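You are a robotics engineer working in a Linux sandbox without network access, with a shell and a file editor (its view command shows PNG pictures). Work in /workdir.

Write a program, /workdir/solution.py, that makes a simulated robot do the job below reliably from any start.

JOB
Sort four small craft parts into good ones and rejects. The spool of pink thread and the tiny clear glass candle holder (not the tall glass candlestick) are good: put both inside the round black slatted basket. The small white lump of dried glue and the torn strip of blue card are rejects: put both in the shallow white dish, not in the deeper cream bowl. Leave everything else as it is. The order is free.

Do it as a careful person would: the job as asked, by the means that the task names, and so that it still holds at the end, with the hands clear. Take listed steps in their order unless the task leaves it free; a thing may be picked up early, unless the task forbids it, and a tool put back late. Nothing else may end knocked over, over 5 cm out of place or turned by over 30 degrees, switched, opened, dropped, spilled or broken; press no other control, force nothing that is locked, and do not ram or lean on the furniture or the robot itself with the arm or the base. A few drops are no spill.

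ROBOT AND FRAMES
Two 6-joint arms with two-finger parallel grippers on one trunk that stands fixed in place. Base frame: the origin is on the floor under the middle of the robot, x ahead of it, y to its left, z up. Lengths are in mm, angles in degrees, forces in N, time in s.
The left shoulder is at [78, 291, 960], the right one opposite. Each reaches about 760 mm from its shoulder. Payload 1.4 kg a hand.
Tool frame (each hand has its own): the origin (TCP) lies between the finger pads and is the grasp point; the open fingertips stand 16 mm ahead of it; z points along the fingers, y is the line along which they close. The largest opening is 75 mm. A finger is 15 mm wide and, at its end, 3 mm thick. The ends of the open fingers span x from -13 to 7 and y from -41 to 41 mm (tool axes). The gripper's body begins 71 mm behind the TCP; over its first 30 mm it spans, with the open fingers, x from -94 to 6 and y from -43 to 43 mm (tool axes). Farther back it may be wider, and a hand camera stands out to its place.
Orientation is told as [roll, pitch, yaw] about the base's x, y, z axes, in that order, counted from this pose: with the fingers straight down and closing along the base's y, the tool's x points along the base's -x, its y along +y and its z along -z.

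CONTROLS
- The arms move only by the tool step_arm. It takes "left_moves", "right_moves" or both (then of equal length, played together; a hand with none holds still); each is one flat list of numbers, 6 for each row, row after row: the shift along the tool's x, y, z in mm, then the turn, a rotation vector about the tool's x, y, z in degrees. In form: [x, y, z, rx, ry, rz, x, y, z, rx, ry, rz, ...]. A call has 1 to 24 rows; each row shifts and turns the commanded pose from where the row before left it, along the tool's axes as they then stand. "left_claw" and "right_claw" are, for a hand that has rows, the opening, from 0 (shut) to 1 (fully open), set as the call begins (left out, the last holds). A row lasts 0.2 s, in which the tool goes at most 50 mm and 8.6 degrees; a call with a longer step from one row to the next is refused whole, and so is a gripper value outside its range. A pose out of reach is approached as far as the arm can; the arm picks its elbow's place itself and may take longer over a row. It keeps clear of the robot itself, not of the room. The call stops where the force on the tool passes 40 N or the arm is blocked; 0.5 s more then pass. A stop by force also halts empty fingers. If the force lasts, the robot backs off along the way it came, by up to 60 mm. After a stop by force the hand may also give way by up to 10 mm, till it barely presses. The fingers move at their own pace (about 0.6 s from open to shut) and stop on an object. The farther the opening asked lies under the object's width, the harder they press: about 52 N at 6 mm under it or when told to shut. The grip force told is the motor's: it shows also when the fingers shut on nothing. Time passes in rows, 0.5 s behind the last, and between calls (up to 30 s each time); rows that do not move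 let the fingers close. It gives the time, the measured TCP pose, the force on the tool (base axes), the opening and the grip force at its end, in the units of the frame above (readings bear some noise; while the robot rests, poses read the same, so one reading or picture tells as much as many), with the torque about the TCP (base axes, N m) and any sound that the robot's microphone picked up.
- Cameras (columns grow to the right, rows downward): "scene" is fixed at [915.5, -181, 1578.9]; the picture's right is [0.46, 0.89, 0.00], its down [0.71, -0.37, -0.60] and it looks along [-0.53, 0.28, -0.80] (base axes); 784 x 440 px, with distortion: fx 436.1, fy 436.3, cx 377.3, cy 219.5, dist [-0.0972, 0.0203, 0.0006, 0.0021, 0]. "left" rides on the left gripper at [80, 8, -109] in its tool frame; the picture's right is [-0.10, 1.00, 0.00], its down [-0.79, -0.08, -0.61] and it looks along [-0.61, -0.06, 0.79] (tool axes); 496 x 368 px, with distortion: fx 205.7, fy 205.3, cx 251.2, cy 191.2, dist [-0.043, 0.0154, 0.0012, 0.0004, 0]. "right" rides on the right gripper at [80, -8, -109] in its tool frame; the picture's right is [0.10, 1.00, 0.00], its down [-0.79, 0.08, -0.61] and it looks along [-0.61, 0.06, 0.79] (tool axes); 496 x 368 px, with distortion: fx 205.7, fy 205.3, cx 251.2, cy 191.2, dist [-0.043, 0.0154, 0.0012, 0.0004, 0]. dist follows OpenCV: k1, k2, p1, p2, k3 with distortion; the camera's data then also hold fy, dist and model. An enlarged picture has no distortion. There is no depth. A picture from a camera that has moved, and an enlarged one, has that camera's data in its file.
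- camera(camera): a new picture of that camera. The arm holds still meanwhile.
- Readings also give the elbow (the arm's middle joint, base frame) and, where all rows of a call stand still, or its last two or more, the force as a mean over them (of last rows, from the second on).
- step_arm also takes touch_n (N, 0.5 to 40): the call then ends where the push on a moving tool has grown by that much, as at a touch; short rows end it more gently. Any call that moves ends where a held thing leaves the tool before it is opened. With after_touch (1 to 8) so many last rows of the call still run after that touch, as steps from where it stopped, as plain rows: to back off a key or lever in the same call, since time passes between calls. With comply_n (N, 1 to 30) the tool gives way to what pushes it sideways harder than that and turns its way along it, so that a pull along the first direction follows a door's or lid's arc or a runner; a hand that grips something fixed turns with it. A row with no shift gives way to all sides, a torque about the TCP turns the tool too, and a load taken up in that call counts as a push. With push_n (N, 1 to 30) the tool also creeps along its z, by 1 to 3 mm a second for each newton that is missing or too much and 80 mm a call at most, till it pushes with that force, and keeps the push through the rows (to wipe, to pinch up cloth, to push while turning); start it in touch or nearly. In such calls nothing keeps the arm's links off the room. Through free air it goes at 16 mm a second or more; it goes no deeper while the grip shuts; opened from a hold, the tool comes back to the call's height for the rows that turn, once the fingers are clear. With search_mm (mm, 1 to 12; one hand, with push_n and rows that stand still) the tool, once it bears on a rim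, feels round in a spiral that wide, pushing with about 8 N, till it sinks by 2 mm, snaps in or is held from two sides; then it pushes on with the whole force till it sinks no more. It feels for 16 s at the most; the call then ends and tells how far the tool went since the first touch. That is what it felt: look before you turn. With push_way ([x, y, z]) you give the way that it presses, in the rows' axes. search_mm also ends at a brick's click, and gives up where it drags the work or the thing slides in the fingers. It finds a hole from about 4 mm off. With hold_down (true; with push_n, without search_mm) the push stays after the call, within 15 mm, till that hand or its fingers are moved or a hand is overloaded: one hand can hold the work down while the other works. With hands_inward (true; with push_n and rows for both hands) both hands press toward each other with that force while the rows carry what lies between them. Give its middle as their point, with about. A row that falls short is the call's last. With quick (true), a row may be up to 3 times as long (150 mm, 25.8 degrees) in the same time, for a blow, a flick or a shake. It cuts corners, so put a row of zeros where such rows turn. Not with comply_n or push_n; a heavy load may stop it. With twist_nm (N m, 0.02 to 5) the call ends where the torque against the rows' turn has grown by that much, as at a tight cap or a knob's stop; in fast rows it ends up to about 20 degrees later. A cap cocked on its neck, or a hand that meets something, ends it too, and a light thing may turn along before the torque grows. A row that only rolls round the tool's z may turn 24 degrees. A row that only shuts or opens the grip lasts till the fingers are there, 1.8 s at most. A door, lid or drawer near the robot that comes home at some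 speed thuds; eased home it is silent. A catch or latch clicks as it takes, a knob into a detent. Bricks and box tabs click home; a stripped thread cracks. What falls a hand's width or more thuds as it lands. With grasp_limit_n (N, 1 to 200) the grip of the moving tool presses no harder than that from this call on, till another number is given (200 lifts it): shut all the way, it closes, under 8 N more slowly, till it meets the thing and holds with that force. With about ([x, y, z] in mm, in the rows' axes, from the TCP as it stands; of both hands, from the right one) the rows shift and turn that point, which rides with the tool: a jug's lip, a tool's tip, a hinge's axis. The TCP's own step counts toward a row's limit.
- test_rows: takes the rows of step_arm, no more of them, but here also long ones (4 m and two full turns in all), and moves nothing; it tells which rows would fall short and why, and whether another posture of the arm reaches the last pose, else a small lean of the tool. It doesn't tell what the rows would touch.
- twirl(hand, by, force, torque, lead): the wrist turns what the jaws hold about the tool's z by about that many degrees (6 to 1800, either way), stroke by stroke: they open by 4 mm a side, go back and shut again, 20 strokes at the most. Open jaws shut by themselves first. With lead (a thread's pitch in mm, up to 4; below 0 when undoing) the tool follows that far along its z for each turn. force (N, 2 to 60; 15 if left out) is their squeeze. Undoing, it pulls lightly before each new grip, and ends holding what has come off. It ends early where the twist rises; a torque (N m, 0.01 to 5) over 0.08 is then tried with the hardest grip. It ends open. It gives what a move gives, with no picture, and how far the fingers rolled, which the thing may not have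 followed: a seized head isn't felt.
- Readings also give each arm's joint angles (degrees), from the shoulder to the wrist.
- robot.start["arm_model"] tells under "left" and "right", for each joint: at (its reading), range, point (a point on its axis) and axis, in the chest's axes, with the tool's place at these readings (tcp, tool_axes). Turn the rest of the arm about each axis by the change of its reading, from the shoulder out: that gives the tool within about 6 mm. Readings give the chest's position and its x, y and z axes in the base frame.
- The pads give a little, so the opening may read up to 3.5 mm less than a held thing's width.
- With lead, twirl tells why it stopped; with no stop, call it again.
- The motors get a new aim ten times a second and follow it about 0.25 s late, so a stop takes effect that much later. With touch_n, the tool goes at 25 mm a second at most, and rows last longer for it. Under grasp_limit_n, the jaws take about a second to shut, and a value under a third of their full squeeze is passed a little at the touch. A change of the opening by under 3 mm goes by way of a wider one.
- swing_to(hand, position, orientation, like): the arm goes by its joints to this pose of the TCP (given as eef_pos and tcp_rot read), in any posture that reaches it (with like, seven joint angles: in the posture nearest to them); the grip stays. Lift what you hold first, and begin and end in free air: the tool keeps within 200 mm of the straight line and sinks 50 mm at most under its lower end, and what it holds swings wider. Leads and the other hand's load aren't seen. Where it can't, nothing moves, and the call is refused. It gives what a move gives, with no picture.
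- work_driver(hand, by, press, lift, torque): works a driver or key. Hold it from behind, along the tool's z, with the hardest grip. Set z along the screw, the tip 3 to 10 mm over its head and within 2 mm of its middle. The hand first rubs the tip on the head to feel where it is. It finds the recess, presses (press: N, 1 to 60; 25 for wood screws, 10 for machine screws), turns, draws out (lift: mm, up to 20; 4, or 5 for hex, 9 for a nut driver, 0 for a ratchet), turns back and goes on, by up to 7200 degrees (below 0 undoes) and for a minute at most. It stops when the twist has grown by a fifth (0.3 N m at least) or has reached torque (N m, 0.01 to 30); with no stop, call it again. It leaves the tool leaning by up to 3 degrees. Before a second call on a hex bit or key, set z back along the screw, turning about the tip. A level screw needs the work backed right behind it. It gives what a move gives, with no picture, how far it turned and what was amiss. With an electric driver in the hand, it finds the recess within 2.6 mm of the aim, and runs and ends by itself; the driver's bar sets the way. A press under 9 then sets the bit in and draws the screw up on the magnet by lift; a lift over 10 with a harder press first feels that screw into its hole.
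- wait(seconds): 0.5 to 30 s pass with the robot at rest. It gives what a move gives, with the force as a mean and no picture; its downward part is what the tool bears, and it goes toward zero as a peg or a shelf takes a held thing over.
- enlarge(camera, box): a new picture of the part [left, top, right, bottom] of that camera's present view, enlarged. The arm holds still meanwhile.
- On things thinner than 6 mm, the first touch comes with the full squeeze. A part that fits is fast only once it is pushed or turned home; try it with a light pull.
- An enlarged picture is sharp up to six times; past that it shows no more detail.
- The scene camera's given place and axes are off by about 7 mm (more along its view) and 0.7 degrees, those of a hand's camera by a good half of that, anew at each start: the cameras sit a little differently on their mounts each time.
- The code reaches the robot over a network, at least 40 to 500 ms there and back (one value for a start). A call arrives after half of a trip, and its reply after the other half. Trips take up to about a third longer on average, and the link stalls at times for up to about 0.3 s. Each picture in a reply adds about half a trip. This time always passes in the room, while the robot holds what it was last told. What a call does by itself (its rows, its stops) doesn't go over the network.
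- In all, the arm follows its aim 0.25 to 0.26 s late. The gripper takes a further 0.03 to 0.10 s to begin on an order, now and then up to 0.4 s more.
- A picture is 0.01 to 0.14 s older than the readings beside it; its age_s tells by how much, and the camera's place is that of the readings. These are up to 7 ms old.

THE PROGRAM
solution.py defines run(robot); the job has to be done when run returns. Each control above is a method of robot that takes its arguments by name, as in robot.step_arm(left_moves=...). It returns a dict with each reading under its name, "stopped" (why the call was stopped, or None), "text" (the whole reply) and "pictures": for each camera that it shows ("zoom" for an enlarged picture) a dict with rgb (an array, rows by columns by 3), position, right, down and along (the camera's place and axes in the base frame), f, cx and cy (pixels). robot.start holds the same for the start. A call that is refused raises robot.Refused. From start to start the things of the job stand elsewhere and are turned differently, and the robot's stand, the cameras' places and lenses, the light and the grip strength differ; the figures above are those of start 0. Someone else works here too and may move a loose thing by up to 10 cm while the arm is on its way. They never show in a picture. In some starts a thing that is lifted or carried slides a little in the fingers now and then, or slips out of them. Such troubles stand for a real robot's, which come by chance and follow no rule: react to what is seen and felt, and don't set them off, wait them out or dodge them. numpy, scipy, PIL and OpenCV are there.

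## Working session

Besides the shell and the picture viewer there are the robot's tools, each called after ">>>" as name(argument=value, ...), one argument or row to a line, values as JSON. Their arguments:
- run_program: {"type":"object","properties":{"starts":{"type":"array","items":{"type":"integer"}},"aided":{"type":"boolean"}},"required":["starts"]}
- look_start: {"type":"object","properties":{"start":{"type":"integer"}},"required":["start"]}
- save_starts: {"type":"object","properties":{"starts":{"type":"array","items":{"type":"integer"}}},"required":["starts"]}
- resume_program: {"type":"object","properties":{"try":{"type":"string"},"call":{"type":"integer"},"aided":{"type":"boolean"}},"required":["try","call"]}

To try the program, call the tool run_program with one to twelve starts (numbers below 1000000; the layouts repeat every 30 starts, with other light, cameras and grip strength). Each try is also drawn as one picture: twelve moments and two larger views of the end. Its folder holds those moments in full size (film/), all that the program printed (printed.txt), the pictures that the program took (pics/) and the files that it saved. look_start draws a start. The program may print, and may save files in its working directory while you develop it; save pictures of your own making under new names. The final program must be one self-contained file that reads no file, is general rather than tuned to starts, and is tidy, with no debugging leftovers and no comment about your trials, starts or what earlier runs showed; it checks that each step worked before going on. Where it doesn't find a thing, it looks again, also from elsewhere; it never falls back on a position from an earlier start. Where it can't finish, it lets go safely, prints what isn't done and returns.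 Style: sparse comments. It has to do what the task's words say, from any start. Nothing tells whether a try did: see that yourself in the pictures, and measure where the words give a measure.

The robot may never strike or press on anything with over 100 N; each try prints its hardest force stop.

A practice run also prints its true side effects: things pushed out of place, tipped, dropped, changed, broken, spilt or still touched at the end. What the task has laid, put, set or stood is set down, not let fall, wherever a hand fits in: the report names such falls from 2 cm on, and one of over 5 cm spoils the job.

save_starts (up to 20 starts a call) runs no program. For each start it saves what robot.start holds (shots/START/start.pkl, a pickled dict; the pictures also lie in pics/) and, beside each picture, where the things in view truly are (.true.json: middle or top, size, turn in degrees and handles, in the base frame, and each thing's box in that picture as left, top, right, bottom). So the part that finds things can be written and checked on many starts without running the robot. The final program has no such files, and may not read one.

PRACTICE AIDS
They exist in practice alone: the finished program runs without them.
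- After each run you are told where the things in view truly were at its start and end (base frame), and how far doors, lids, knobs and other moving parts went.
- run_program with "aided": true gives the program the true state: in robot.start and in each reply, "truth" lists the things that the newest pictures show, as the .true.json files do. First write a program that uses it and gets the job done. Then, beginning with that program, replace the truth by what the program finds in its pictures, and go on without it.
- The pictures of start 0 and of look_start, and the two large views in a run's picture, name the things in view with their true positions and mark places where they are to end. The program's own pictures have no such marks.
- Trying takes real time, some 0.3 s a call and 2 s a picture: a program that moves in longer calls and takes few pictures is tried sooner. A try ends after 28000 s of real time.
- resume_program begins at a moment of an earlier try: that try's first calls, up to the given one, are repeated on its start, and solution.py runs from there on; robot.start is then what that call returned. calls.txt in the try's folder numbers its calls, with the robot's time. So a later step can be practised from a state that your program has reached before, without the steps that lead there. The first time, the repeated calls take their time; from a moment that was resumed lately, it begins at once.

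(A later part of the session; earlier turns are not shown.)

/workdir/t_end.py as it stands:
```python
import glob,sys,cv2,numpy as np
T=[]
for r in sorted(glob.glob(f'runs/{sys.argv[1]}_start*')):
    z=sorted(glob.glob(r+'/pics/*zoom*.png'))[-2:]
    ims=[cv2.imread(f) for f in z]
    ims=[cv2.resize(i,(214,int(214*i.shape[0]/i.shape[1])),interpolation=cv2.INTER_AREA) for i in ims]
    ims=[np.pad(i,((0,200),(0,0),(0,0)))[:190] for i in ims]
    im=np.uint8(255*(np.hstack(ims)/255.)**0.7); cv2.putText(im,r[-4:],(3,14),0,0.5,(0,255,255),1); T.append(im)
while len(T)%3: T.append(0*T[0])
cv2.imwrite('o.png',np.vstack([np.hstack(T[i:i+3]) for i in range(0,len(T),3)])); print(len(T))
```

View /workdir/o.png

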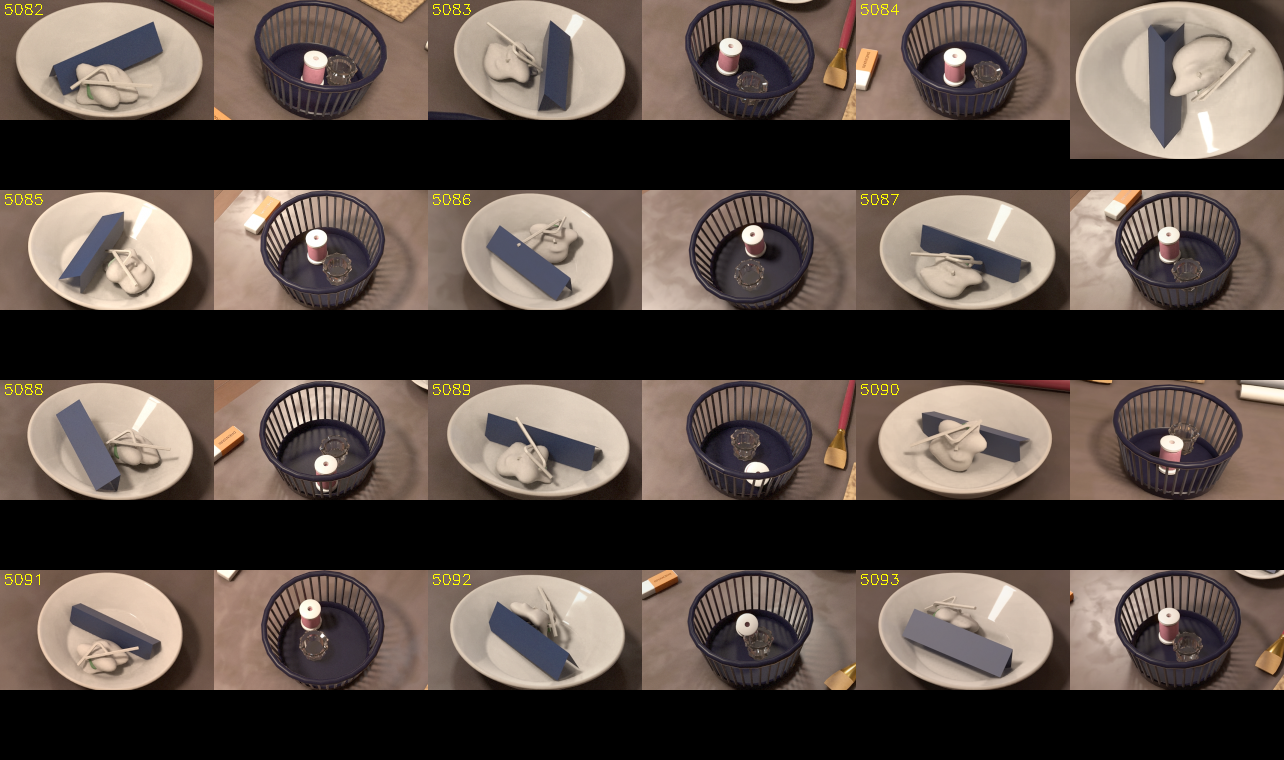

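>>> run_program(
  starts=[5094,5095,5096,5097,5098,5099,5100,5101,5102,5103,5104,5105],
)

```text
start 5094: the program ran to its end; ended at 350 s after 175 calls; force stops 0; side effects: thread spool was let fall 2 cm into its place; small glass candle holder was let fall 2 cm into its place; picture: runs/087_start5094/film.png
truly, at the start (base frame, mm): thread spool middle [682.0, 11.0, 771.0], turned -100.0 degrees; round slatted basket middle [793.0, -120.0, 788.0], turned 146.0 degrees; small glass candle holder middle [453.0, 50.0, 764.0], turned -142.0 degrees; dried glue wad middle [428.0, 150.0, 756.0], turned -149.0 degrees; trinket dish middle [617.0, 115.0, 762.0], turned -45.0 degrees; torn card scrap middle [595.0, -64.0, 759.0], turned 15.0 degrees; ring light middle [620.0, 286.0, 955.0], turned -45.0 degrees
truly, at the end (base frame, mm): thread spool middle [756.0, -136.0, 775.0], turned -123.0 degrees; round slatted basket middle [790.0, -125.0, 788.0], turned 148.0 degrees; small glass candle holder middle [787.0, -115.0, 768.0], turned -173.0 degrees; dried glue wad middle [613.0, 95.0, 766.0], turned -103.0 degrees; trinket dish middle [617.0, 114.0, 762.0], turned -45.0 degrees; torn card scrap middle [616.0, 116.0, 767.0], turned 27.0 degrees; glue dish middle [246.0, 719.0, 763.0], turned -26.0 degrees; glued vase middle [361.0, 613.0, 802.0], turned -45.0 degrees; flat glue brush middle [93.0, 810.0, 756.0], turned -53.0 degrees; silver glitter jar lid middle [239.0, 834.0, 866.0], turned -45.0 degrees; shallow plastic tub middle [379.0, 633.0, 777.0], turned -28.0 degrees; silver glitter jar middle [239.0, 834.0, 811.0], turned -45.0 degrees; glue bottle lid middle [166.0, 894.0, 861.0], turned 105.0 degrees
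truly, parts that move: ring light key slides from 0 (shut) to 2 (open) mm: -0 at the start, -0 to -0 on the way, -0 at the end

start 5095: the program ran to its end; ended at 270 s after 147 calls; force stops 0; side effects: none; picture: runs/087_start5095/film.png
truly, at the start (base frame, mm): thread spool middle [485.0, -151.0, 771.0], turned 163.0 degrees; round slatted basket middle [728.0, -111.0, 788.0], turned 152.0 degrees; small glass candle holder middle [630.0, 45.0, 764.0], turned 44.0 degrees; dried glue wad middle [441.0, 20.0, 756.0], turned -41.0 degrees; trinket dish middle [546.0, 115.0, 762.0], turned -45.0 degrees; torn card scrap middle [574.0, 3.0, 759.0], turned -136.0 degrees; ring light middle [549.0, 286.0, 955.0], turned -45.0 degrees; ring light key middle [528.0, 274.0, 772.0], slid to -0.0 (shut 0.0, open 2.0); eraser middle [589.0, -196.0, 756.0], turned -45.0 degrees
truly, at the end (base frame, mm): thread spool middle [702.0, -122.0, 775.0], turned 157.0 degrees; round slatted basket middle [727.0, -113.0, 788.0], turned 152.0 degrees; small glass candle holder middle [746.0, -102.0, 768.0], turned 12.0 degrees; dried glue wad middle [530.0, 124.0, 764.0], turned -66.0 degrees; trinket dish middle [546.0, 114.0, 762.0], turned -46.0 degrees; torn card scrap middle [553.0, 107.0, 772.0], turned -136.0 degrees; glued vase middle [290.0, 613.0, 802.0], turned -45.0 degrees; glue dish middle [176.0, 719.0, 763.0], turned -26.0 degrees; shallow plastic tub middle [309.0, 633.0, 777.0], turned -28.0 degrees; silver glitter jar lid middle [168.0, 834.0, 866.0], turned -45.0 degrees; flat glue brush middle [22.0, 810.0, 756.0], turned -53.0 degrees; silver glitter jar middle [168.0, 834.0, 811.0], turned -45.0 degrees; glue bottle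 lid middle [95.0, 894.0, 861.0], turned 105.0 degrees; tall glass candlestick middle [260.0, 861.0, 852.0], turned -35.0 degrees; glue bottle middle [95.0, 894.0, 807.0], turned 105.0 degrees
truly, parts that move: ring light key slides from 0 (shut) to 2 (open) mm: -0 at the start, -0 to -0 on the way, -0 at the end; tripod clamp jaw slides from -2 (shut) to 20 (open) mm: -0.3 at the start, -0.3 to -0.3 on the way, -0.3 at the end

start 5096: the program ran to its end; ended at 253 s after 151 calls; force stops 0; side effects: none; picture: runs/087_start5096/film.png
truly, at the start (base frame, mm): thread spool middle [529.0, -184.0, 771.0], turned 158.0 degrees; round slatted basket middle [730.0, -150.0, 788.0], turned -126.0 degrees; small glass candle holder middle [454.0, 20.0, 764.0], turned -113.0 degrees; dried glue wad middle [441.0, 86.0, 756.0], turned -140.0 degrees; trinket dish middle [595.0, 53.0, 762.0], turned -20.0 degrees; torn card scrap middle [414.0, -19.0, 759.0], turned -49.0 degrees; ring light middle [585.0, 251.0, 955.0], turned -45.0 degrees; ring light key middle [563.0, 239.0, 772.0], slid to -0.0 (shut 0.0, open 2.0)
truly, at the end (base frame, mm): thread spool middle [700.0, -159.0, 775.0], turned 155.0 degrees; round slatted basket middle [726.0, -152.0, 788.0], turned -126.0 degrees; small glass candle holder middle [751.0, -154.0, 768.0], turned -129.0 degrees; dried glue wad middle [580.0, 52.0, 767.0], turned -79.0 degrees; trinket dish middle [595.0, 53.0, 762.0], turned -20.0 degrees; torn card scrap middle [601.0, 48.0, 770.0], turned 35.0 degrees; glue dish middle [211.0, 684.0, 763.0], turned -26.0 degrees; glued vase middle [325.0, 578.0, 802.0], turned -45.0 degrees; shallow plastic tub middle [344.0, 598.0,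 777.0], turned -28.0 degrees; flat glue brush middle [57.0, 774.0, 756.0], turned -53.0 degrees
truly, parts that move: ring light key slides from 0 (shut) to 2 (open) mm: -0 at the start, -0 to -0 on the way, -0 at the end

start 5097: the program ran to its end; ended at 290 s after 157 calls; force stops 0; side effects: none; picture: runs/087_start5097/film.png
truly, at the start (base frame, mm): thread spool middle [649.0, -148.0, 771.0], turned 67.0 degrees; round slatted basket middle [730.0, -69.0, 788.0], turned -45.0 degrees; small glass candle holder middle [440.0, -96.0, 764.0], turned 57.0 degrees; dried glue wad middle [408.0, 5.0, 756.0], turned -69.0 degrees; trinket dish middle [590.0, 60.0, 762.0], turned 32.0 degrees; torn card scrap middle [506.0, -123.0, 759.0], turned -42.0 degrees; ring light middle [585.0, 251.0, 955.0], turned -45.0 degrees; ring light key middle [563.0, 239.0, 772.0], slid to -0.0 (shut 0.0, open 2.0); eraser middle [624.0, -231.0, 756.0], turned -45.0 degrees
truly, at the end (base frame, mm): thread spool middle [697.0, -82.0, 775.0], turned 71.0 degrees; round slatted basket middle [727.0, -69.0, 788.0], turned -46.0 degrees; small glass candle holder middle [734.0, -57.0, 768.0], turned 45.0 degrees; dried glue wad middle [576.0, 61.0, 767.0], turned -79.0 degrees; trinket dish middle [590.0, 60.0, 762.0], turned 32.0 degrees; torn card scrap middle [596.0, 54.0, 771.0], turned 34.0 degrees; glue dish middle [211.0, 684.0, 763.0], turned -26.0 degrees; glued vase middle [325.0, 578.0, 802.0], turned -45.0 degrees; silver glitter jar lid middle [203.0, 799.0, 866.0], turned -45.0 degrees; flat glue brush middle [57.0, 774.0, 756.0], turned -53.0 degrees; shallow plastic tub middle [344.0, 598.0, 777.0], turned -28.0 degrees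; silver glitter jar middle [203.0, 799.0, 811.0], turned -45.0 degrees; glue bottle lid middle [130.0, 858.0, 861.0], turned 105.0 degrees; plastic offcut middle [129.0, 815.0, 751.0], turned -38.0 degrees; glue bottle middle [130.0, 858.0, 807.0], turned 105.0 degrees; tall glass candlestick middle [296.0, 825.0, 852.0], turned -35.0 degrees
truly, parts that move: ring light key slides from 0 (shut) to 2 (open) mm: -0 at the start, -0 to -0 on the way, -0 at the end

start 5098: the program ran to its end; ended at 304 s after 168 calls; force stops 0; side effects: none; picture: runs/087_start5098/film.png
truly, at the start (base frame, mm): thread spool middle [574.0, -119.0, 771.0], turned 121.0 degrees; round slatted basket middle [765.0, -33.0, 788.0], turned -45.0 degrees; small glass candle holder middle [649.0, -120.0, 764.0], turned -139.0 degrees; dried glue wad middle [505.0, -78.0, 756.0], turned -38.0 degrees; trinket dish middle [632.0, 88.0, 762.0], turned 35.0 degrees; torn card scrap middle [527.0, 28.0, 759.0], turned 42.0 degrees; ring light middle [620.0, 286.0, 955.0], turned -45.0 degrees
truly, at the end (base frame, mm): thread spool middle [731.0, -35.0, 775.0], turned 119.0 degrees; round slatted basket middle [759.0, -33.0, 788.0], turned -47.0 degrees; small glass candle holder middle [762.0, -47.0, 768.0], turned -122.0 degrees; dried glue wad middle [617.0, 102.0, 764.0], turned -82.0 degrees; trinket dish middle [629.0, 90.0, 762.0], turned 34.0 degrees; torn card scrap middle [639.0, 79.0, 773.0], turned 44.0 degrees; glue dish middle [246.0, 719.0, 763.0], turned -26.0 degrees; glued vase middle [361.0, 613.0, 802.0], turned -45.0 degrees; flat glue brush middle [93.0, 810.0, 756.0], turned -53.0 degrees; silver glitter jar lid middle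 [239.0, 834.0, 866.0], turned -45.0 degrees; shallow plastic tub middle [379.0, 633.0, 777.0], turned -28.0 degrees; silver glitter jar middle [239.0, 834.0, 811.0], turned -45.0 degrees; glue bottle lid middle [166.0, 894.0, 861.0], turned 105.0 degrees
truly, parts that move: ring light key slides from 0 (shut) to 2 (open) mm: -0 at the start, -0 to -0 on the way, -0 at the end

start 5099: the program ran to its end; ended at 296 s after 157 calls; force stops 0; side effects: small glass candle holder was let fall 2 cm into its place; picture: runs/087_start5099/film.png
truly, at the start (base frame, mm): thread spool middle [621.0, -82.0, 771.0], turned -31.0 degrees; round slatted basket middle [803.0, -115.0, 788.0], turned -164.0 degrees; small glass candle holder middle [485.0, 115.0, 764.0], turned -129.0 degrees; dried glue wad middle [363.0, 153.0, 756.0], turned 24.0 degrees; trinket dish middle [597.0, 36.0, 762.0], turned -121.0 degrees; torn card scrap middle [534.0, -57.0, 759.0], turned 149.0 degrees; ring light middle [585.0, 321.0, 955.0], turned -45.0 degrees; eraser middle [624.0, -161.0, 756.0], turned -45.0 degrees
truly, at the end (base frame, mm): thread spool middle [772.0, -146.0, 778.0], turned -46.0 degrees; round slatted basket middle [799.0, -116.0, 788.0], turned -165.0 degrees; small glass candle holder middle [791.0, -105.0, 768.0], turned -168.0 degrees; dried glue wad middle [582.0, 38.0, 767.0], turned -78.0 degrees; trinket dish middle [597.0, 36.0, 762.0], turned -121.0 degrees; torn card scrap middle [600.0, 32.0, 770.0], turned -144.0 degrees; glued vase middle [325.0, 648.0, 802.0], turned -45.0 degrees; glue dish middle [211.0, 755.0, 763.0], turned -26.0 degrees; shallow plastic tub middle [344.0, 668.0, 777.0], turned -28.0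 degrees; silver glitter jar lid middle [203.0, 870.0, 866.0], turned -45.0 degrees; silver glitter jar middle [203.0, 870.0, 811.0], turned -45.0 degrees
truly, parts that move: ring light key slides from 0 (shut) to 2 (open) mm: -0 at the start, -0 to -0 on the way, -0 at the end

start 5100: the program ran to its end; ended at 255 s after 151 calls; force stops 0; side effects: none; picture: runs/087_start5100/film.png
truly, at the start (base frame, mm): thread spool middle [414.0, 55.0, 771.0], turned 78.0 degrees; round slatted basket middle [659.0, 2.0, 788.0], turned -45.0 degrees; small glass candle holder middle [361.0, 31.0, 764.0], turned 104.0 degrees; dried glue wad middle [292.0, 131.0, 756.0], turned -29.0 degrees; trinket dish middle [542.0, 111.0, 762.0], turned -141.0 degrees; torn card scrap middle [452.0, -44.0, 759.0], turned 53.0 degrees; ring light middle [514.0, 321.0, 955.0], turned -45.0 degrees; ring light key middle [493.0, 309.0, 772.0], slid to -0.0 (shut 0.0, open 2.0); eraser middle [553.0, -161.0, 756.0], turned -45.0 degrees; wide glue brush middle [624.0, 175.0, 756.0], turned -41.0 degrees
truly, at the end (base frame, mm): thread spool middle [659.0, -2.0, 775.0], turned 55.0 degrees; round slatted basket middle [659.0, 2.0, 788.0], turned -45.0 degrees; small glass candle holder middle [695.0, 17.0, 768.0], turned 68.0 degrees; dried glue wad middle [528.0, 101.0, 764.0], turned -61.0 degrees; trinket dish middle [542.0, 111.0, 762.0], turned -141.0 degrees; torn card scrap middle [548.0, 116.0, 770.0], turned -54.0 degrees; glued vase middle [254.0, 648.0, 802.0], turned -45.0 degrees; shallow plastic tub middle [273.0, 668.0, 777.0], turned -28.0 degrees; glue dish middle [140.0, 755.0, 763.0], turned -26.0 degrees; silver glitter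 jar lid middle [133.0, 870.0, 866.0], turned -45.0 degrees; flat glue brush middle [-14.0, 845.0, 756.0], turned -53.0 degrees; silver glitter jar middle [133.0, 870.0, 811.0], turned -45.0 degrees
truly, parts that move: ring light key slides from 0 (shut) to 2 (open) mm: -0 at the start, -0 to -0 on the way, -0 at the end

start 5101: the program ran to its end; ended at 264 s after 150 calls; force stops 0; side effects: none; picture: runs/087_start5101/film.png
truly, at the start (base frame, mm): thread spool middle [526.0, -233.0, 771.0], turned 47.0 degrees; round slatted basket middle [695.0, -104.0, 788.0], turned -45.0 degrees; small glass candle holder middle [445.0, -55.0, 764.0], turned -125.0 degrees; dried glue wad middle [429.0, -118.0, 756.0], turned -54.0 degrees; trinket dish middle [567.0, 14.0, 762.0], turned 65.0 degrees; torn card scrap middle [478.0, -165.0, 759.0], turned -8.0 degrees; ring light middle [549.0, 215.0, 955.0], turned -45.0 degrees; glued vase middle [290.0, 542.0, 802.0], turned -45.0 degrees; ring light key middle [528.0, 203.0, 772.0], slid to -0.0 (shut 0.0, open 2.0); shallow plastic tub middle [309.0, 562.0, 777.0], turned -28.0 degrees; eraser middle [589.0, -267.0, 756.0], turned -45.0 degrees; brush water cup middle [631.0, 295.0, 793.0], turned -45.0 degrees; slim vase middle [693.0, 375.0, 835.0], turned -45.0 degrees; glue dish middle [176.0, 648.0, 763.0], turned -26.0 degrees
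truly, at the end (base frame, mm): thread spool middle [670.0, -110.0, 775.0], turned 56.0 degrees; round slatted basket middle [695.0, -104.0, 788.0], turned -45.0 degrees; small glass candle holder middle [716.0, -90.0, 768.0], turned -147.0 degrees; dried glue wad middle [567.0, -1.0, 766.0], turned -100.0 degrees; trinket dish middle [567.0, 14.0, 762.0], turned 65.0 degrees; torn card scrap middle [566.0, 17.0, 767.0], turned 18.0 degrees; glue dish middle [176.0, 648.0, 763.0], turned -26.0 degrees; glued vase middle [290.0, 542.0, 802.0], turned -45.0 degrees; flat glue brush middle [22.0, 739.0, 756.0], turned -53.0 degrees; silver glitter jar middle [168.0, 764.0, 811.0], turned -45.0 degrees; shallow plastic tub middle [309.0, 562.0, 777.0], turned -28.0 degrees; plastic offcut middle [93.0, 780.0, 751.0], turned -38.0 degrees; glue bottle middle [95.0, 823.0, 807.0], turned 105.0 degrees; tall glass candlestick middle [260.0, 790.0, 852.0], turned -35.0 degrees
truly, parts that move: ring light key slides from 0 (shut) to 2 (open) mm: -0 at the start, -0 to -0 on the way, -0 at the end

start 5102: the program ran to its end; ended at 304 s after 174 calls; force stops 0; side effects: none; picture: runs/087_start5102/film.png
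truly, at the start (base frame, mm): thread spool middle [620.0, 25.0, 771.0], turned -1.0 degrees; round slatted basket middle [737.0, -133.0, 788.0], turned -36.0 degrees; small glass candle holder middle [562.0, -70.0, 764.0], turned 128.0 degrees; dried glue wad middle [374.0, 104.0, 756.0], turned 69.0 degrees; trinket dish middle [512.0, 52.0, 762.0], turned -44.0 degrees; torn card scrap middle [440.0, -98.0, 759.0], turned -23.0 degrees; ring light middle [585.0, 251.0, 955.0], turned -45.0 degrees; ring light key middle [564.0, 238.0, 772.0], slid to -0.0 (shut 0.0, open 2.0)
truly, at the end (base frame, mm): thread spool middle [719.0, -143.0, 775.0], turned -18.0 degrees; round slatted basket middle [734.0, -135.0, 788.0], turned -34.0 degrees; small glass candle holder middle [755.0, -122.0, 768.0], turned 110.0 degrees; dried glue wad middle [504.0, 40.0, 764.0], turned 117.0 degrees; trinket dish middle [512.0, 52.0, 762.0], turned -44.0 degrees; torn card scrap middle [518.0, 61.0, 772.0], turned 131.0 degrees; glue dish middle [211.0, 684.0, 763.0], turned -26.0 degrees; glued vase middle [325.0, 578.0, 802.0], turned -45.0 degrees; silver glitter jar lid middle [204.0, 799.0, 866.0], turned -45.0 degrees; shallow plastic tub middle [344.0, 598.0, 777.0], turned -28.0 degrees; silver glitter jar middle [204.0, 799.0, 811.0], turned -45.0 degrees; glue bottle lid middle [131.0, 858.0, 861.0], turned 105.0 degrees; glue bottle middle [131.0, 858.0, 807.0], turned 105.0 degrees; tall glass candlestick middle [296.0, 825.0, 852.0], turned -35.0 degrees
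truly, parts that move: ring light key slides from 0 (shut) to 2 (open) mm: -0 at the start, -0 to -0 on the way, -0 at the end

start 5103: the program ran to its end; ended at 402 s after 219 calls; force stops 0; side effects: none; picture: runs/087_start5103/film.png
truly, at the start (base frame, mm): thread spool middle [532.0, -126.0, 771.0], turned -67.0 degrees; round slatted basket middle [684.0, -102.0, 788.0], turned -44.0 degrees; small glass candle holder middle [558.0, -33.0, 764.0], turned -120.0 degrees; dried glue wad middle [380.0, -35.0, 756.0], turned -145.0 degrees; trinket dish middle [476.0, 131.0, 762.0], turned 138.0 degrees; torn card scrap middle [489.0, -40.0, 759.0], turned 146.0 degrees; ring light middle [549.0, 286.0, 955.0], turned -45.0 degrees; ring light key middle [528.0, 274.0, 772.0], slid to -0.0 (shut 0.0, open 2.0); eraser middle [589.0, -196.0, 756.0], turned -45.0 degrees
truly, at the end (base frame, mm): thread spool middle [663.0, -110.0, 775.0], turned -68.0 degrees; round slatted basket middle [684.0, -102.0, 788.0], turned -44.0 degrees; small glass candle holder middle [710.0, -108.0, 768.0], turned -129.0 degrees; dried glue wad middle [488.0, 147.0, 764.0], turned 2.0 degrees; trinket dish middle [476.0, 131.0, 762.0], turned 138.0 degrees; torn card scrap middle [473.0, 127.0, 769.0], turned 148.0 degrees; glued vase middle [290.0, 613.0, 802.0], turned -45.0 degrees; glue dish middle [176.0, 719.0, 763.0], turned -26.0 degrees; shallow plastic tub middle [309.0, 633.0, 777.0], turned -28.0 degrees; silver glitter jar lid middle [168.0, 834.0, 866.0], turned -45.0 degrees; flat glue brush middle [22.0, 810.0, 756.0], turned -53.0 degrees; silver glitter jar middle [168.0, 834.0, 811.0], turned -45.0 degrees; glue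 bottle lid middle [95.0, 894.0, 861.0], turned 105.0 degrees; plastic offcut middle [93.0, 851.0, 751.0], turned -38.0 degrees
truly, parts that move: ring light key slides from 0 (shut) to 2 (open) mm: -0 at the start, -0 to -0 on the way, -0 at the end

start 5104: the program ran to its end; ended at 302 s after 154 calls; force stops 0; side effects: none; picture: runs/087_start5104/film.png
truly, at the start (base frame, mm): thread spool middle [371.0, -30.0, 771.0], turned 83.0 degrees; round slatted basket middle [624.0, -33.0, 788.0], turned -45.0 degrees; small glass candle holder middle [395.0, -80.0, 764.0], turned 160.0 degrees; dried glue wad middle [382.0, 52.0, 756.0], turned -34.0 degrees; trinket dish middle [475.0, 115.0, 762.0], turned -45.0 degrees; torn card scrap middle [503.0, -112.0, 759.0], turned 42.0 degrees; ring light middle [479.0, 286.0, 955.0], turned -45.0 degrees; eraser middle [518.0, -196.0, 756.0], turned -45.0 degrees; ring light key middle [457.0, 274.0, 772.0], slid to -0.0 (shut 0.0, open 2.0); wide glue brush middle [589.0, 139.0, 756.0], turned -41.0 degrees
truly, at the end (base frame, mm): thread spool middle [610.0, -42.0, 775.0], turned 62.0 degrees; round slatted basket middle [624.0, -34.0, 788.0], turned -45.0 degrees; small glass candle holder middle [649.0, -40.0, 768.0], turned 97.0 degrees; dried glue wad middle [469.0, 131.0, 764.0], turned -45.0 degrees; trinket dish middle [476.0, 115.0, 762.0], turned -45.0 degrees; torn card scrap middle [482.0, 109.0, 769.0], turned 45.0 degrees; glued vase middle [219.0, 613.0, 802.0], turned -45.0 degrees; shallow plastic tub middle [238.0, 633.0, 777.0], turned -28.0 degrees; glue dish middle [105.0, 719.0, 763.0], turned -26.0 degrees; silver glitter jar lid middle [97.0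, 834.0, 866.0], turned -45.0 degrees; silver glitter jar middle [97.0, 834.0, 811.0], turned -45.0 degrees; flat glue brush middle [-49.0, 810.0, 756.0], turned -53.0 degrees; glue bottle lid middle [24.0, 894.0, 861.0], turned 105.0 degrees; tall glass candlestick middle [190.0, 861.0, 852.0], turned -35.0 degrees; plastic offcut middle [23.0, 851.0, 751.0], turned -38.0 degrees; print key middle [295.0, 868.0, 1007.0], slid to -0.0 (shut 0.0, open 2.0)
truly, parts that move: ring light key slides from 0 (shut) to 2 (open) mm: -0 at the start, -0 to -0 on the way, -0 at the end; tripod clamp jaw slides from -2 (shut) to 20 (open) mm: -0.3 at the start, -0.3 to -0.3 on the way, -0.3 at the end; print key slides from 0 (shut) to 2 (open) mm: -0 at the start, -0 to -0 on the way, -0 at the end

start 5105: the program ran to its end; ended at 402 s after 235 calls; force stops 0; side effects: none; picture: runs/087_start5105/film.png
truly, at the start (base frame, mm): thread spool middle [400.0, -74.0, 771.0], turned -156.0 degrees; round slatted basket middle [653.0, -133.0, 788.0], turned 54.0 degrees; small glass candle holder middle [533.0, 24.0, 764.0], turned 17.0 degrees; dried glue wad middle [282.0, -15.0, 756.0], turned -125.0 degrees; trinket dish middle [395.0, 101.0, 762.0], turned 149.0 degrees; torn card scrap middle [467.0, -153.0, 759.0], turned -171.0 degrees; ring light middle [514.0, 251.0, 955.0], turned -45.0 degrees; eraser middle [553.0, -231.0, 756.0], turned -45.0 degrees; ring light key middle [493.0, 238.0, 772.0], slid to -0.0 (shut 0.0, open 2.0)
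truly, at the end (base frame, mm): thread spool middle [634.0, -136.0, 775.0], turned -174.0 degrees; round slatted basket middle [653.0, -133.0, 788.0], turned 54.0 degrees; small glass candle holder middle [681.0, -117.0, 768.0], turned 11.0 degrees; dried glue wad middle [387.0, 113.0, 764.0], turned 145.0 degrees; trinket dish middle [395.0, 101.0, 762.0], turned 149.0 degrees; torn card scrap middle [402.0, 96.0, 770.0], turned -127.0 degrees; glued vase middle [254.0, 578.0, 802.0], turned -45.0 degrees; glue dish middle [140.0, 684.0, 763.0], turned -26.0 degrees; shallow plastic tub middle [273.0, 598.0, 777.0], turned -28.0 degrees; silver glitter jar lid middle [133.0, 799.0, 866.0], turned -45.0 degrees; silver glitter jar middle [133.0, 799.0, 811.0], turned -45.0 degrees; flat glue brush middle [-14.0, 774.0, 756.0], turned -53.0 degrees; glue bottle lid middle [60.0, 858.0, 861.0], turned 105.0 degrees; tall glass candlestick middle [225.0, 825.0, 852.0], turned -35.0 degrees; glue bottle middle [60.0, 858.0, 807.0], turned 105.0 degrees; tripod clamp jaw middle [431.0, 758.0, 1029.0], slid to -0.3 (shut -2.0, open 20.0)
truly, parts that move: ring light key slides from 0 (shut) to 2 (open) mm: -0 at the start, -0 to -0 on the way, -0 at the end; tripod clamp jaw slides from -2 (shut) to 20 (open) mm: -0.3 at the start, -0.3 to -0.3 on the way, -0.3 at the end
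```

```bash
cd /workdir && cmp solution.py solution_086.bak && echo same && wc -l solution.py && python3 t_end.py 087 && ls -la o.png
```

```text
same
1497 solution.py
12
-rw-r--r-- 1 agent agent 1021367 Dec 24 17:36 o.png
```

>>> run_program(
  starts=[5106,5107,5108,5109,5110,5111],
)

```text
start 5106: the program ran to its end; ended at 413 s after 216 calls; force stops 0; side effects: none; picture: runs/088_start5106/film.png
truly, at the start (base frame, mm): thread spool middle [525.0, -106.0, 771.0], turned -164.0 degrees; round slatted basket middle [624.0, -33.0, 788.0], turned -45.0 degrees; small glass candle holder middle [446.0, -114.0, 764.0], turned -129.0 degrees; dried glue wad middle [279.0, 65.0, 756.0], turned -47.0 degrees; trinket dish middle [480.0, 66.0, 762.0], turned 129.0 degrees; torn card scrap middle [383.0, -44.0, 759.0], turned -26.0 degrees; ring light middle [479.0, 286.0, 955.0], turned -45.0 degrees; eraser middle [518.0, -196.0, 756.0], turned -45.0 degrees; ring light key middle [457.0, 274.0, 772.0], slid to -0.0 (shut 0.0, open 2.0); wide glue brush middle [589.0, 139.0, 756.0], turned -41.0 degrees
truly, at the end (base frame, mm): thread spool middle [607.0, -42.0, 775.0], turned -156.0 degrees; round slatted basket middle [624.0, -33.0, 788.0], turned -45.0 degrees; small glass candle holder middle [636.0, -12.0, 768.0], turned -131.0 degrees; dried glue wad middle [472.0, 79.0, 764.0], turned -152.0 degrees; trinket dish middle [481.0, 65.0, 762.0], turned 129.0 degrees; torn card scrap middle [490.0, 58.0, 771.0], turned 38.0 degrees; glued vase middle [219.0, 613.0, 802.0], turned -45.0 degrees; shallow plastic tub middle [238.0, 633.0, 777.0], turned -28.0 degrees
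truly, parts that move: ring light key slides from 0 (shut) to 2 (open) mm: -0 at the start, -0 to -0 on the way, -0 at the end; tripod clamp jaw slides from -2 (shut) to 20 (open) mm: -0.3 at the start, -0.3 to -0.3 on the way, -0.3 at the end

start 5107: the program ran to its end; ended at 312 s after 183 calls; force stops 0; side effects: none; picture: runs/088_start5107/film.png
truly, at the start (base frame, mm): thread spool middle [414.0, -74.0, 771.0], turned -111.0 degrees; round slatted basket middle [624.0, -33.0, 788.0], turned -45.0 degrees; small glass candle holder middle [470.0, -45.0, 764.0], turned 99.0 degrees; dried glue wad middle [319.0, 119.0, 756.0], turned 76.0 degrees; trinket dish middle [491.0, 102.0, 762.0], turned 143.0 degrees; torn card scrap middle [370.0, 36.0, 759.0], turned 30.0 degrees; ring light middle [479.0, 286.0, 955.0], turned -45.0 degrees; ring light key middle [457.0, 274.0, 772.0], slid to -0.0 (shut 0.0, open 2.0); wide glue brush middle [589.0, 139.0, 756.0], turned -41.0 degrees; brush water cup middle [561.0, 366.0, 793.0], turned -45.0 degrees; bead bowl middle [629.0, 262.0, 773.0], turned -45.0 degrees; eraser middle [518.0, -196.0, 756.0], turned -45.0 degrees
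truly, at the end (base frame, mm): thread spool middle [607.0, -52.0, 775.0], turned -118.0 degrees; round slatted basket middle [623.0, -36.0, 788.0], turned -46.0 degrees; small glass candle holder middle [636.0, -20.0, 768.0], turned 93.0 degrees; dried glue wad middle [510.0, 93.0, 766.0], turned -177.0 degrees; trinket dish middle [490.0, 101.0, 762.0], turned 147.0 degrees; torn card scrap middle [486.0, 105.0, 770.0], turned 47.0 degrees; glued vase middle [219.0, 613.0, 802.0], turned -45.0 degrees; shallow plastic tub middle [238.0, 633.0, 777.0], turned -28.0 degrees; glue dish middle [105.0, 719.0, 763.0], turned -26.0 degrees
truly, parts that move: ring light key slides from 0 (shut) to 2 (open) mm: -0 at the start, -0 to -0 on the way, -0 at the end; tripod clamp jaw slides from -2 (shut) to 20 (open) mm: -0.3 at the start, -0.3 to -0.3 on the way, -0.3 at the end

start 5108: the program ran to its end; ended at 249 s after 150 calls; force stops 0; side effects: none; picture: runs/088_start5108/film.png
truly, at the start (base frame, mm): thread spool middle [583.0, -173.0, 771.0], turned -31.0 degrees; round slatted basket middle [762.0, -179.0, 788.0], turned 132.0 degrees; small glass candle holder middle [438.0, -46.0, 764.0], turned 10.0 degrees; dried glue wad middle [319.0, 77.0, 756.0], turned -89.0 degrees; trinket dish middle [593.0, 58.0, 762.0], turned 112.0 degrees; torn card scrap middle [547.0, -101.0, 759.0], turned -137.0 degrees; ring light middle [585.0, 251.0, 955.0], turned -45.0 degrees; ring light key middle [563.0, 239.0, 772.0], slid to -0.0 (shut 0.0, open 2.0); eraser middle [624.0, -231.0, 756.0], turned -45.0 degrees
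truly, at the end (base frame, mm): thread spool middle [759.0, -181.0, 775.0], turned -34.0 degrees; round slatted basket middle [760.0, -180.0, 788.0], turned 133.0 degrees; small glass candle holder middle [798.0, -183.0, 768.0], turned -9.0 degrees; dried glue wad middle [592.0, 76.0, 764.0], turned -57.0 degrees; trinket dish middle [594.0, 58.0, 762.0], turned 112.0 degrees; torn card scrap middle [604.0, 50.0, 772.0], turned -146.0 degrees; glue dish middle [211.0, 684.0, 763.0], turned -26.0 degrees; glued vase middle [325.0, 578.0, 802.0], turned -45.0 degrees; silver glitter jar lid middle [203.0, 799.0, 866.0], turned -45.0 degrees; shallow plastic tub middle [344.0, 598.0, 777.0], turned -28.0 degrees; flat glue brush middle [57.0, 774.0, 756.0], turned -53.0 degrees; silver glitter jar middle [203.0, 799.0, 811.0], turned -45.0 degrees; plastic offcut middle [129.0, 815.0, 751.0], turned -38.0 degrees; glue bottle middle [130.0, 858.0, 807.0], turned 105.0 degrees; tall glass candlestick middle [296.0, 825.0, 852.0], turned -35.0 degrees
truly, parts that move: ring light key slides from 0 (shut) to 2 (open) mm: -0 at the start, -0 to -0 on the way, -0 at the end

start 5109: the program ran to its end; ended at 267 s after 150 calls; force stops 0; side effects: none; picture: runs/088_start5109/film.png
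truly, at the start (base frame, mm): thread spool middle [496.0, -24.0, 771.0], turned -40.0 degrees; round slatted basket middle [730.0, -69.0, 788.0], turned -45.0 degrees; small glass candle holder middle [442.0, 33.0, 764.0], turned 62.0 degrees; dried glue wad middle [396.0, -45.0, 756.0], turned 81.0 degrees; trinket dish middle [582.0, 80.0, 762.0], turned -45.0 degrees; torn card scrap middle [489.0, -123.0, 759.0], turned -125.0 degrees; ring light middle [585.0, 251.0, 955.0], turned -45.0 degrees; ring light key middle [563.0, 239.0, 772.0], slid to -0.0 (shut 0.0, open 2.0); eraser middle [624.0, -231.0, 756.0], turned -45.0 degrees
truly, at the end (base frame, mm): thread spool middle [724.0, -82.0, 775.0], turned -53.0 degrees; round slatted basket middle [727.0, -77.0, 788.0], turned -41.0 degrees; small glass candle holder middle [766.0, -70.0, 768.0], turned 54.0 degrees; dried glue wad middle [579.0, 65.0, 764.0], turned 121.0 degrees; trinket dish middle [581.0, 78.0, 762.0], turned -46.0 degrees; torn card scrap middle [589.0, 86.0, 772.0], turned 156.0 degrees; glued vase middle [325.0, 578.0, 802.0], turned -45.0 degrees; shallow plastic tub middle [344.0, 598.0, 777.0], turned -28.0 degrees
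truly, parts that move: ring light key slides from 0 (shut) to 2 (open) mm: -0 at the start, -0 to -0 on the way, -0 at the end

start 5110: the program ran to its end; ended at 296 s after 150 calls; force stops 0; side effects: none; picture: runs/088_start5110/film.png
truly, at the start (base frame, mm): thread spool middle [485.0, 18.0, 771.0], turned -154.0 degrees; round slatted basket middle [638.0, -23.0, 788.0], turned 44.0 degrees; small glass candle holder middle [447.0, 91.0, 764.0], turned 147.0 degrees; dried glue wad middle [325.0, 48.0, 756.0], turned 144.0 degrees; trinket dish middle [511.0, 150.0, 762.0], turned -45.0 degrees; torn card scrap middle [501.0, -74.0, 759.0], turned 156.0 degrees; ring light middle [514.0, 321.0, 955.0], turned -45.0 degrees; ring light key middle [493.0, 309.0, 772.0], slid to -0.0 (shut 0.0, open 2.0); eraser middle [553.0, -161.0, 756.0], turned -45.0 degrees; wide glue brush middle [624.0, 175.0, 756.0], turned -41.0 degrees; brush water cup middle [596.0, 401.0, 793.0], turned -45.0 degrees
truly, at the end (base frame, mm): thread spool middle [621.0, -35.0, 775.0], turned -166.0 degrees; round slatted basket middle [637.0, -24.0, 788.0], turned 43.0 degrees; small glass candle holder middle [662.0, -9.0, 768.0], turned 115.0 degrees; dried glue wad middle [498.0, 158.0, 764.0], turned 118.0 degrees; trinket dish middle [511.0, 150.0, 762.0], turned -45.0 degrees; torn card scrap middle [521.0, 143.0, 771.0], turned -137.0 degrees; glued vase middle [255.0, 648.0, 802.0], turned -45.0 degrees; shallow plastic tub middle [274.0, 668.0, 777.0], turned -28.0 degrees; glue dish middle [141.0, 754.0, 763.0], turned -26.0 degrees; flat glue brush middle [-13.0, 845.0, 756.0], turned -53.0 degrees
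truly, parts that move: ring light key slides from 0 (shut) to 2 (open) mm: -0 at the start, -0 to -0 on the way, -0 at the end

start 5111: the program ran to its end; ended at 313 s after 186 calls; force stops 0; side effects: small glass candle holder was let fall 4 cm into its place; picture: runs/088_start5111/film.png
truly, at the start (base frame, mm): thread spool middle [622.0, 39.0, 771.0], turned 33.0 degrees; round slatted basket middle [765.0, -33.0, 788.0], turned -45.0 degrees; small glass candle holder middle [624.0, -75.0, 764.0], turned -144.0 degrees; dried glue wad middle [435.0, 13.0, 756.0], turned 150.0 degrees; trinket dish middle [509.0, 113.0, 762.0], turned 11.0 degrees; torn card scrap middle [574.0, -141.0, 759.0], turned 24.0 degrees; ring light middle [620.0, 286.0, 955.0], turned -45.0 degrees; ring light key middle [599.0, 274.0, 772.0], slid to -0.0 (shut 0.0, open 2.0)
truly, at the end (base frame, mm): thread spool middle [777.0, -64.0, 768.0], turned 90.0 degrees; round slatted basket middle [763.0, -33.0, 788.0], turned -46.0 degrees; small glass candle holder middle [759.0, -16.0, 768.0], turned -150.0 degrees; dried glue wad middle [517.0, 98.0, 764.0], turned 160.0 degrees; trinket dish middle [509.0, 113.0, 762.0], turned 11.0 degrees; torn card scrap middle [504.0, 123.0, 771.0], turned 41.0 degrees; glued vase middle [361.0, 613.0, 802.0], turned -45.0 degrees; shallow plastic tub middle [379.0, 633.0, 777.0], turned -28.0 degrees
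truly, parts that move: ring light key slides from 0 (shut) to 2 (open) mm: -0 at the start, -0 to -0 on the way, -0 at the end
```

```bash
cd /workdir && cp o.png o087.png && python3 t_end.py 088 && cp o.png o088.png && for d in runs/088_*; do echo "== $d"; cat $d/printed.txt; done; for d in runs/087_* runs/086_*; do if [ -s $d/printed.txt ]; then echo "== $d"; cat $d/printed.txt; fi; done
```

```text
6
== runs/088_start5106
== runs/088_start5107
== runs/088_start5108
== runs/088_start5109
== runs/088_start5110
== runs/088_start5111
```

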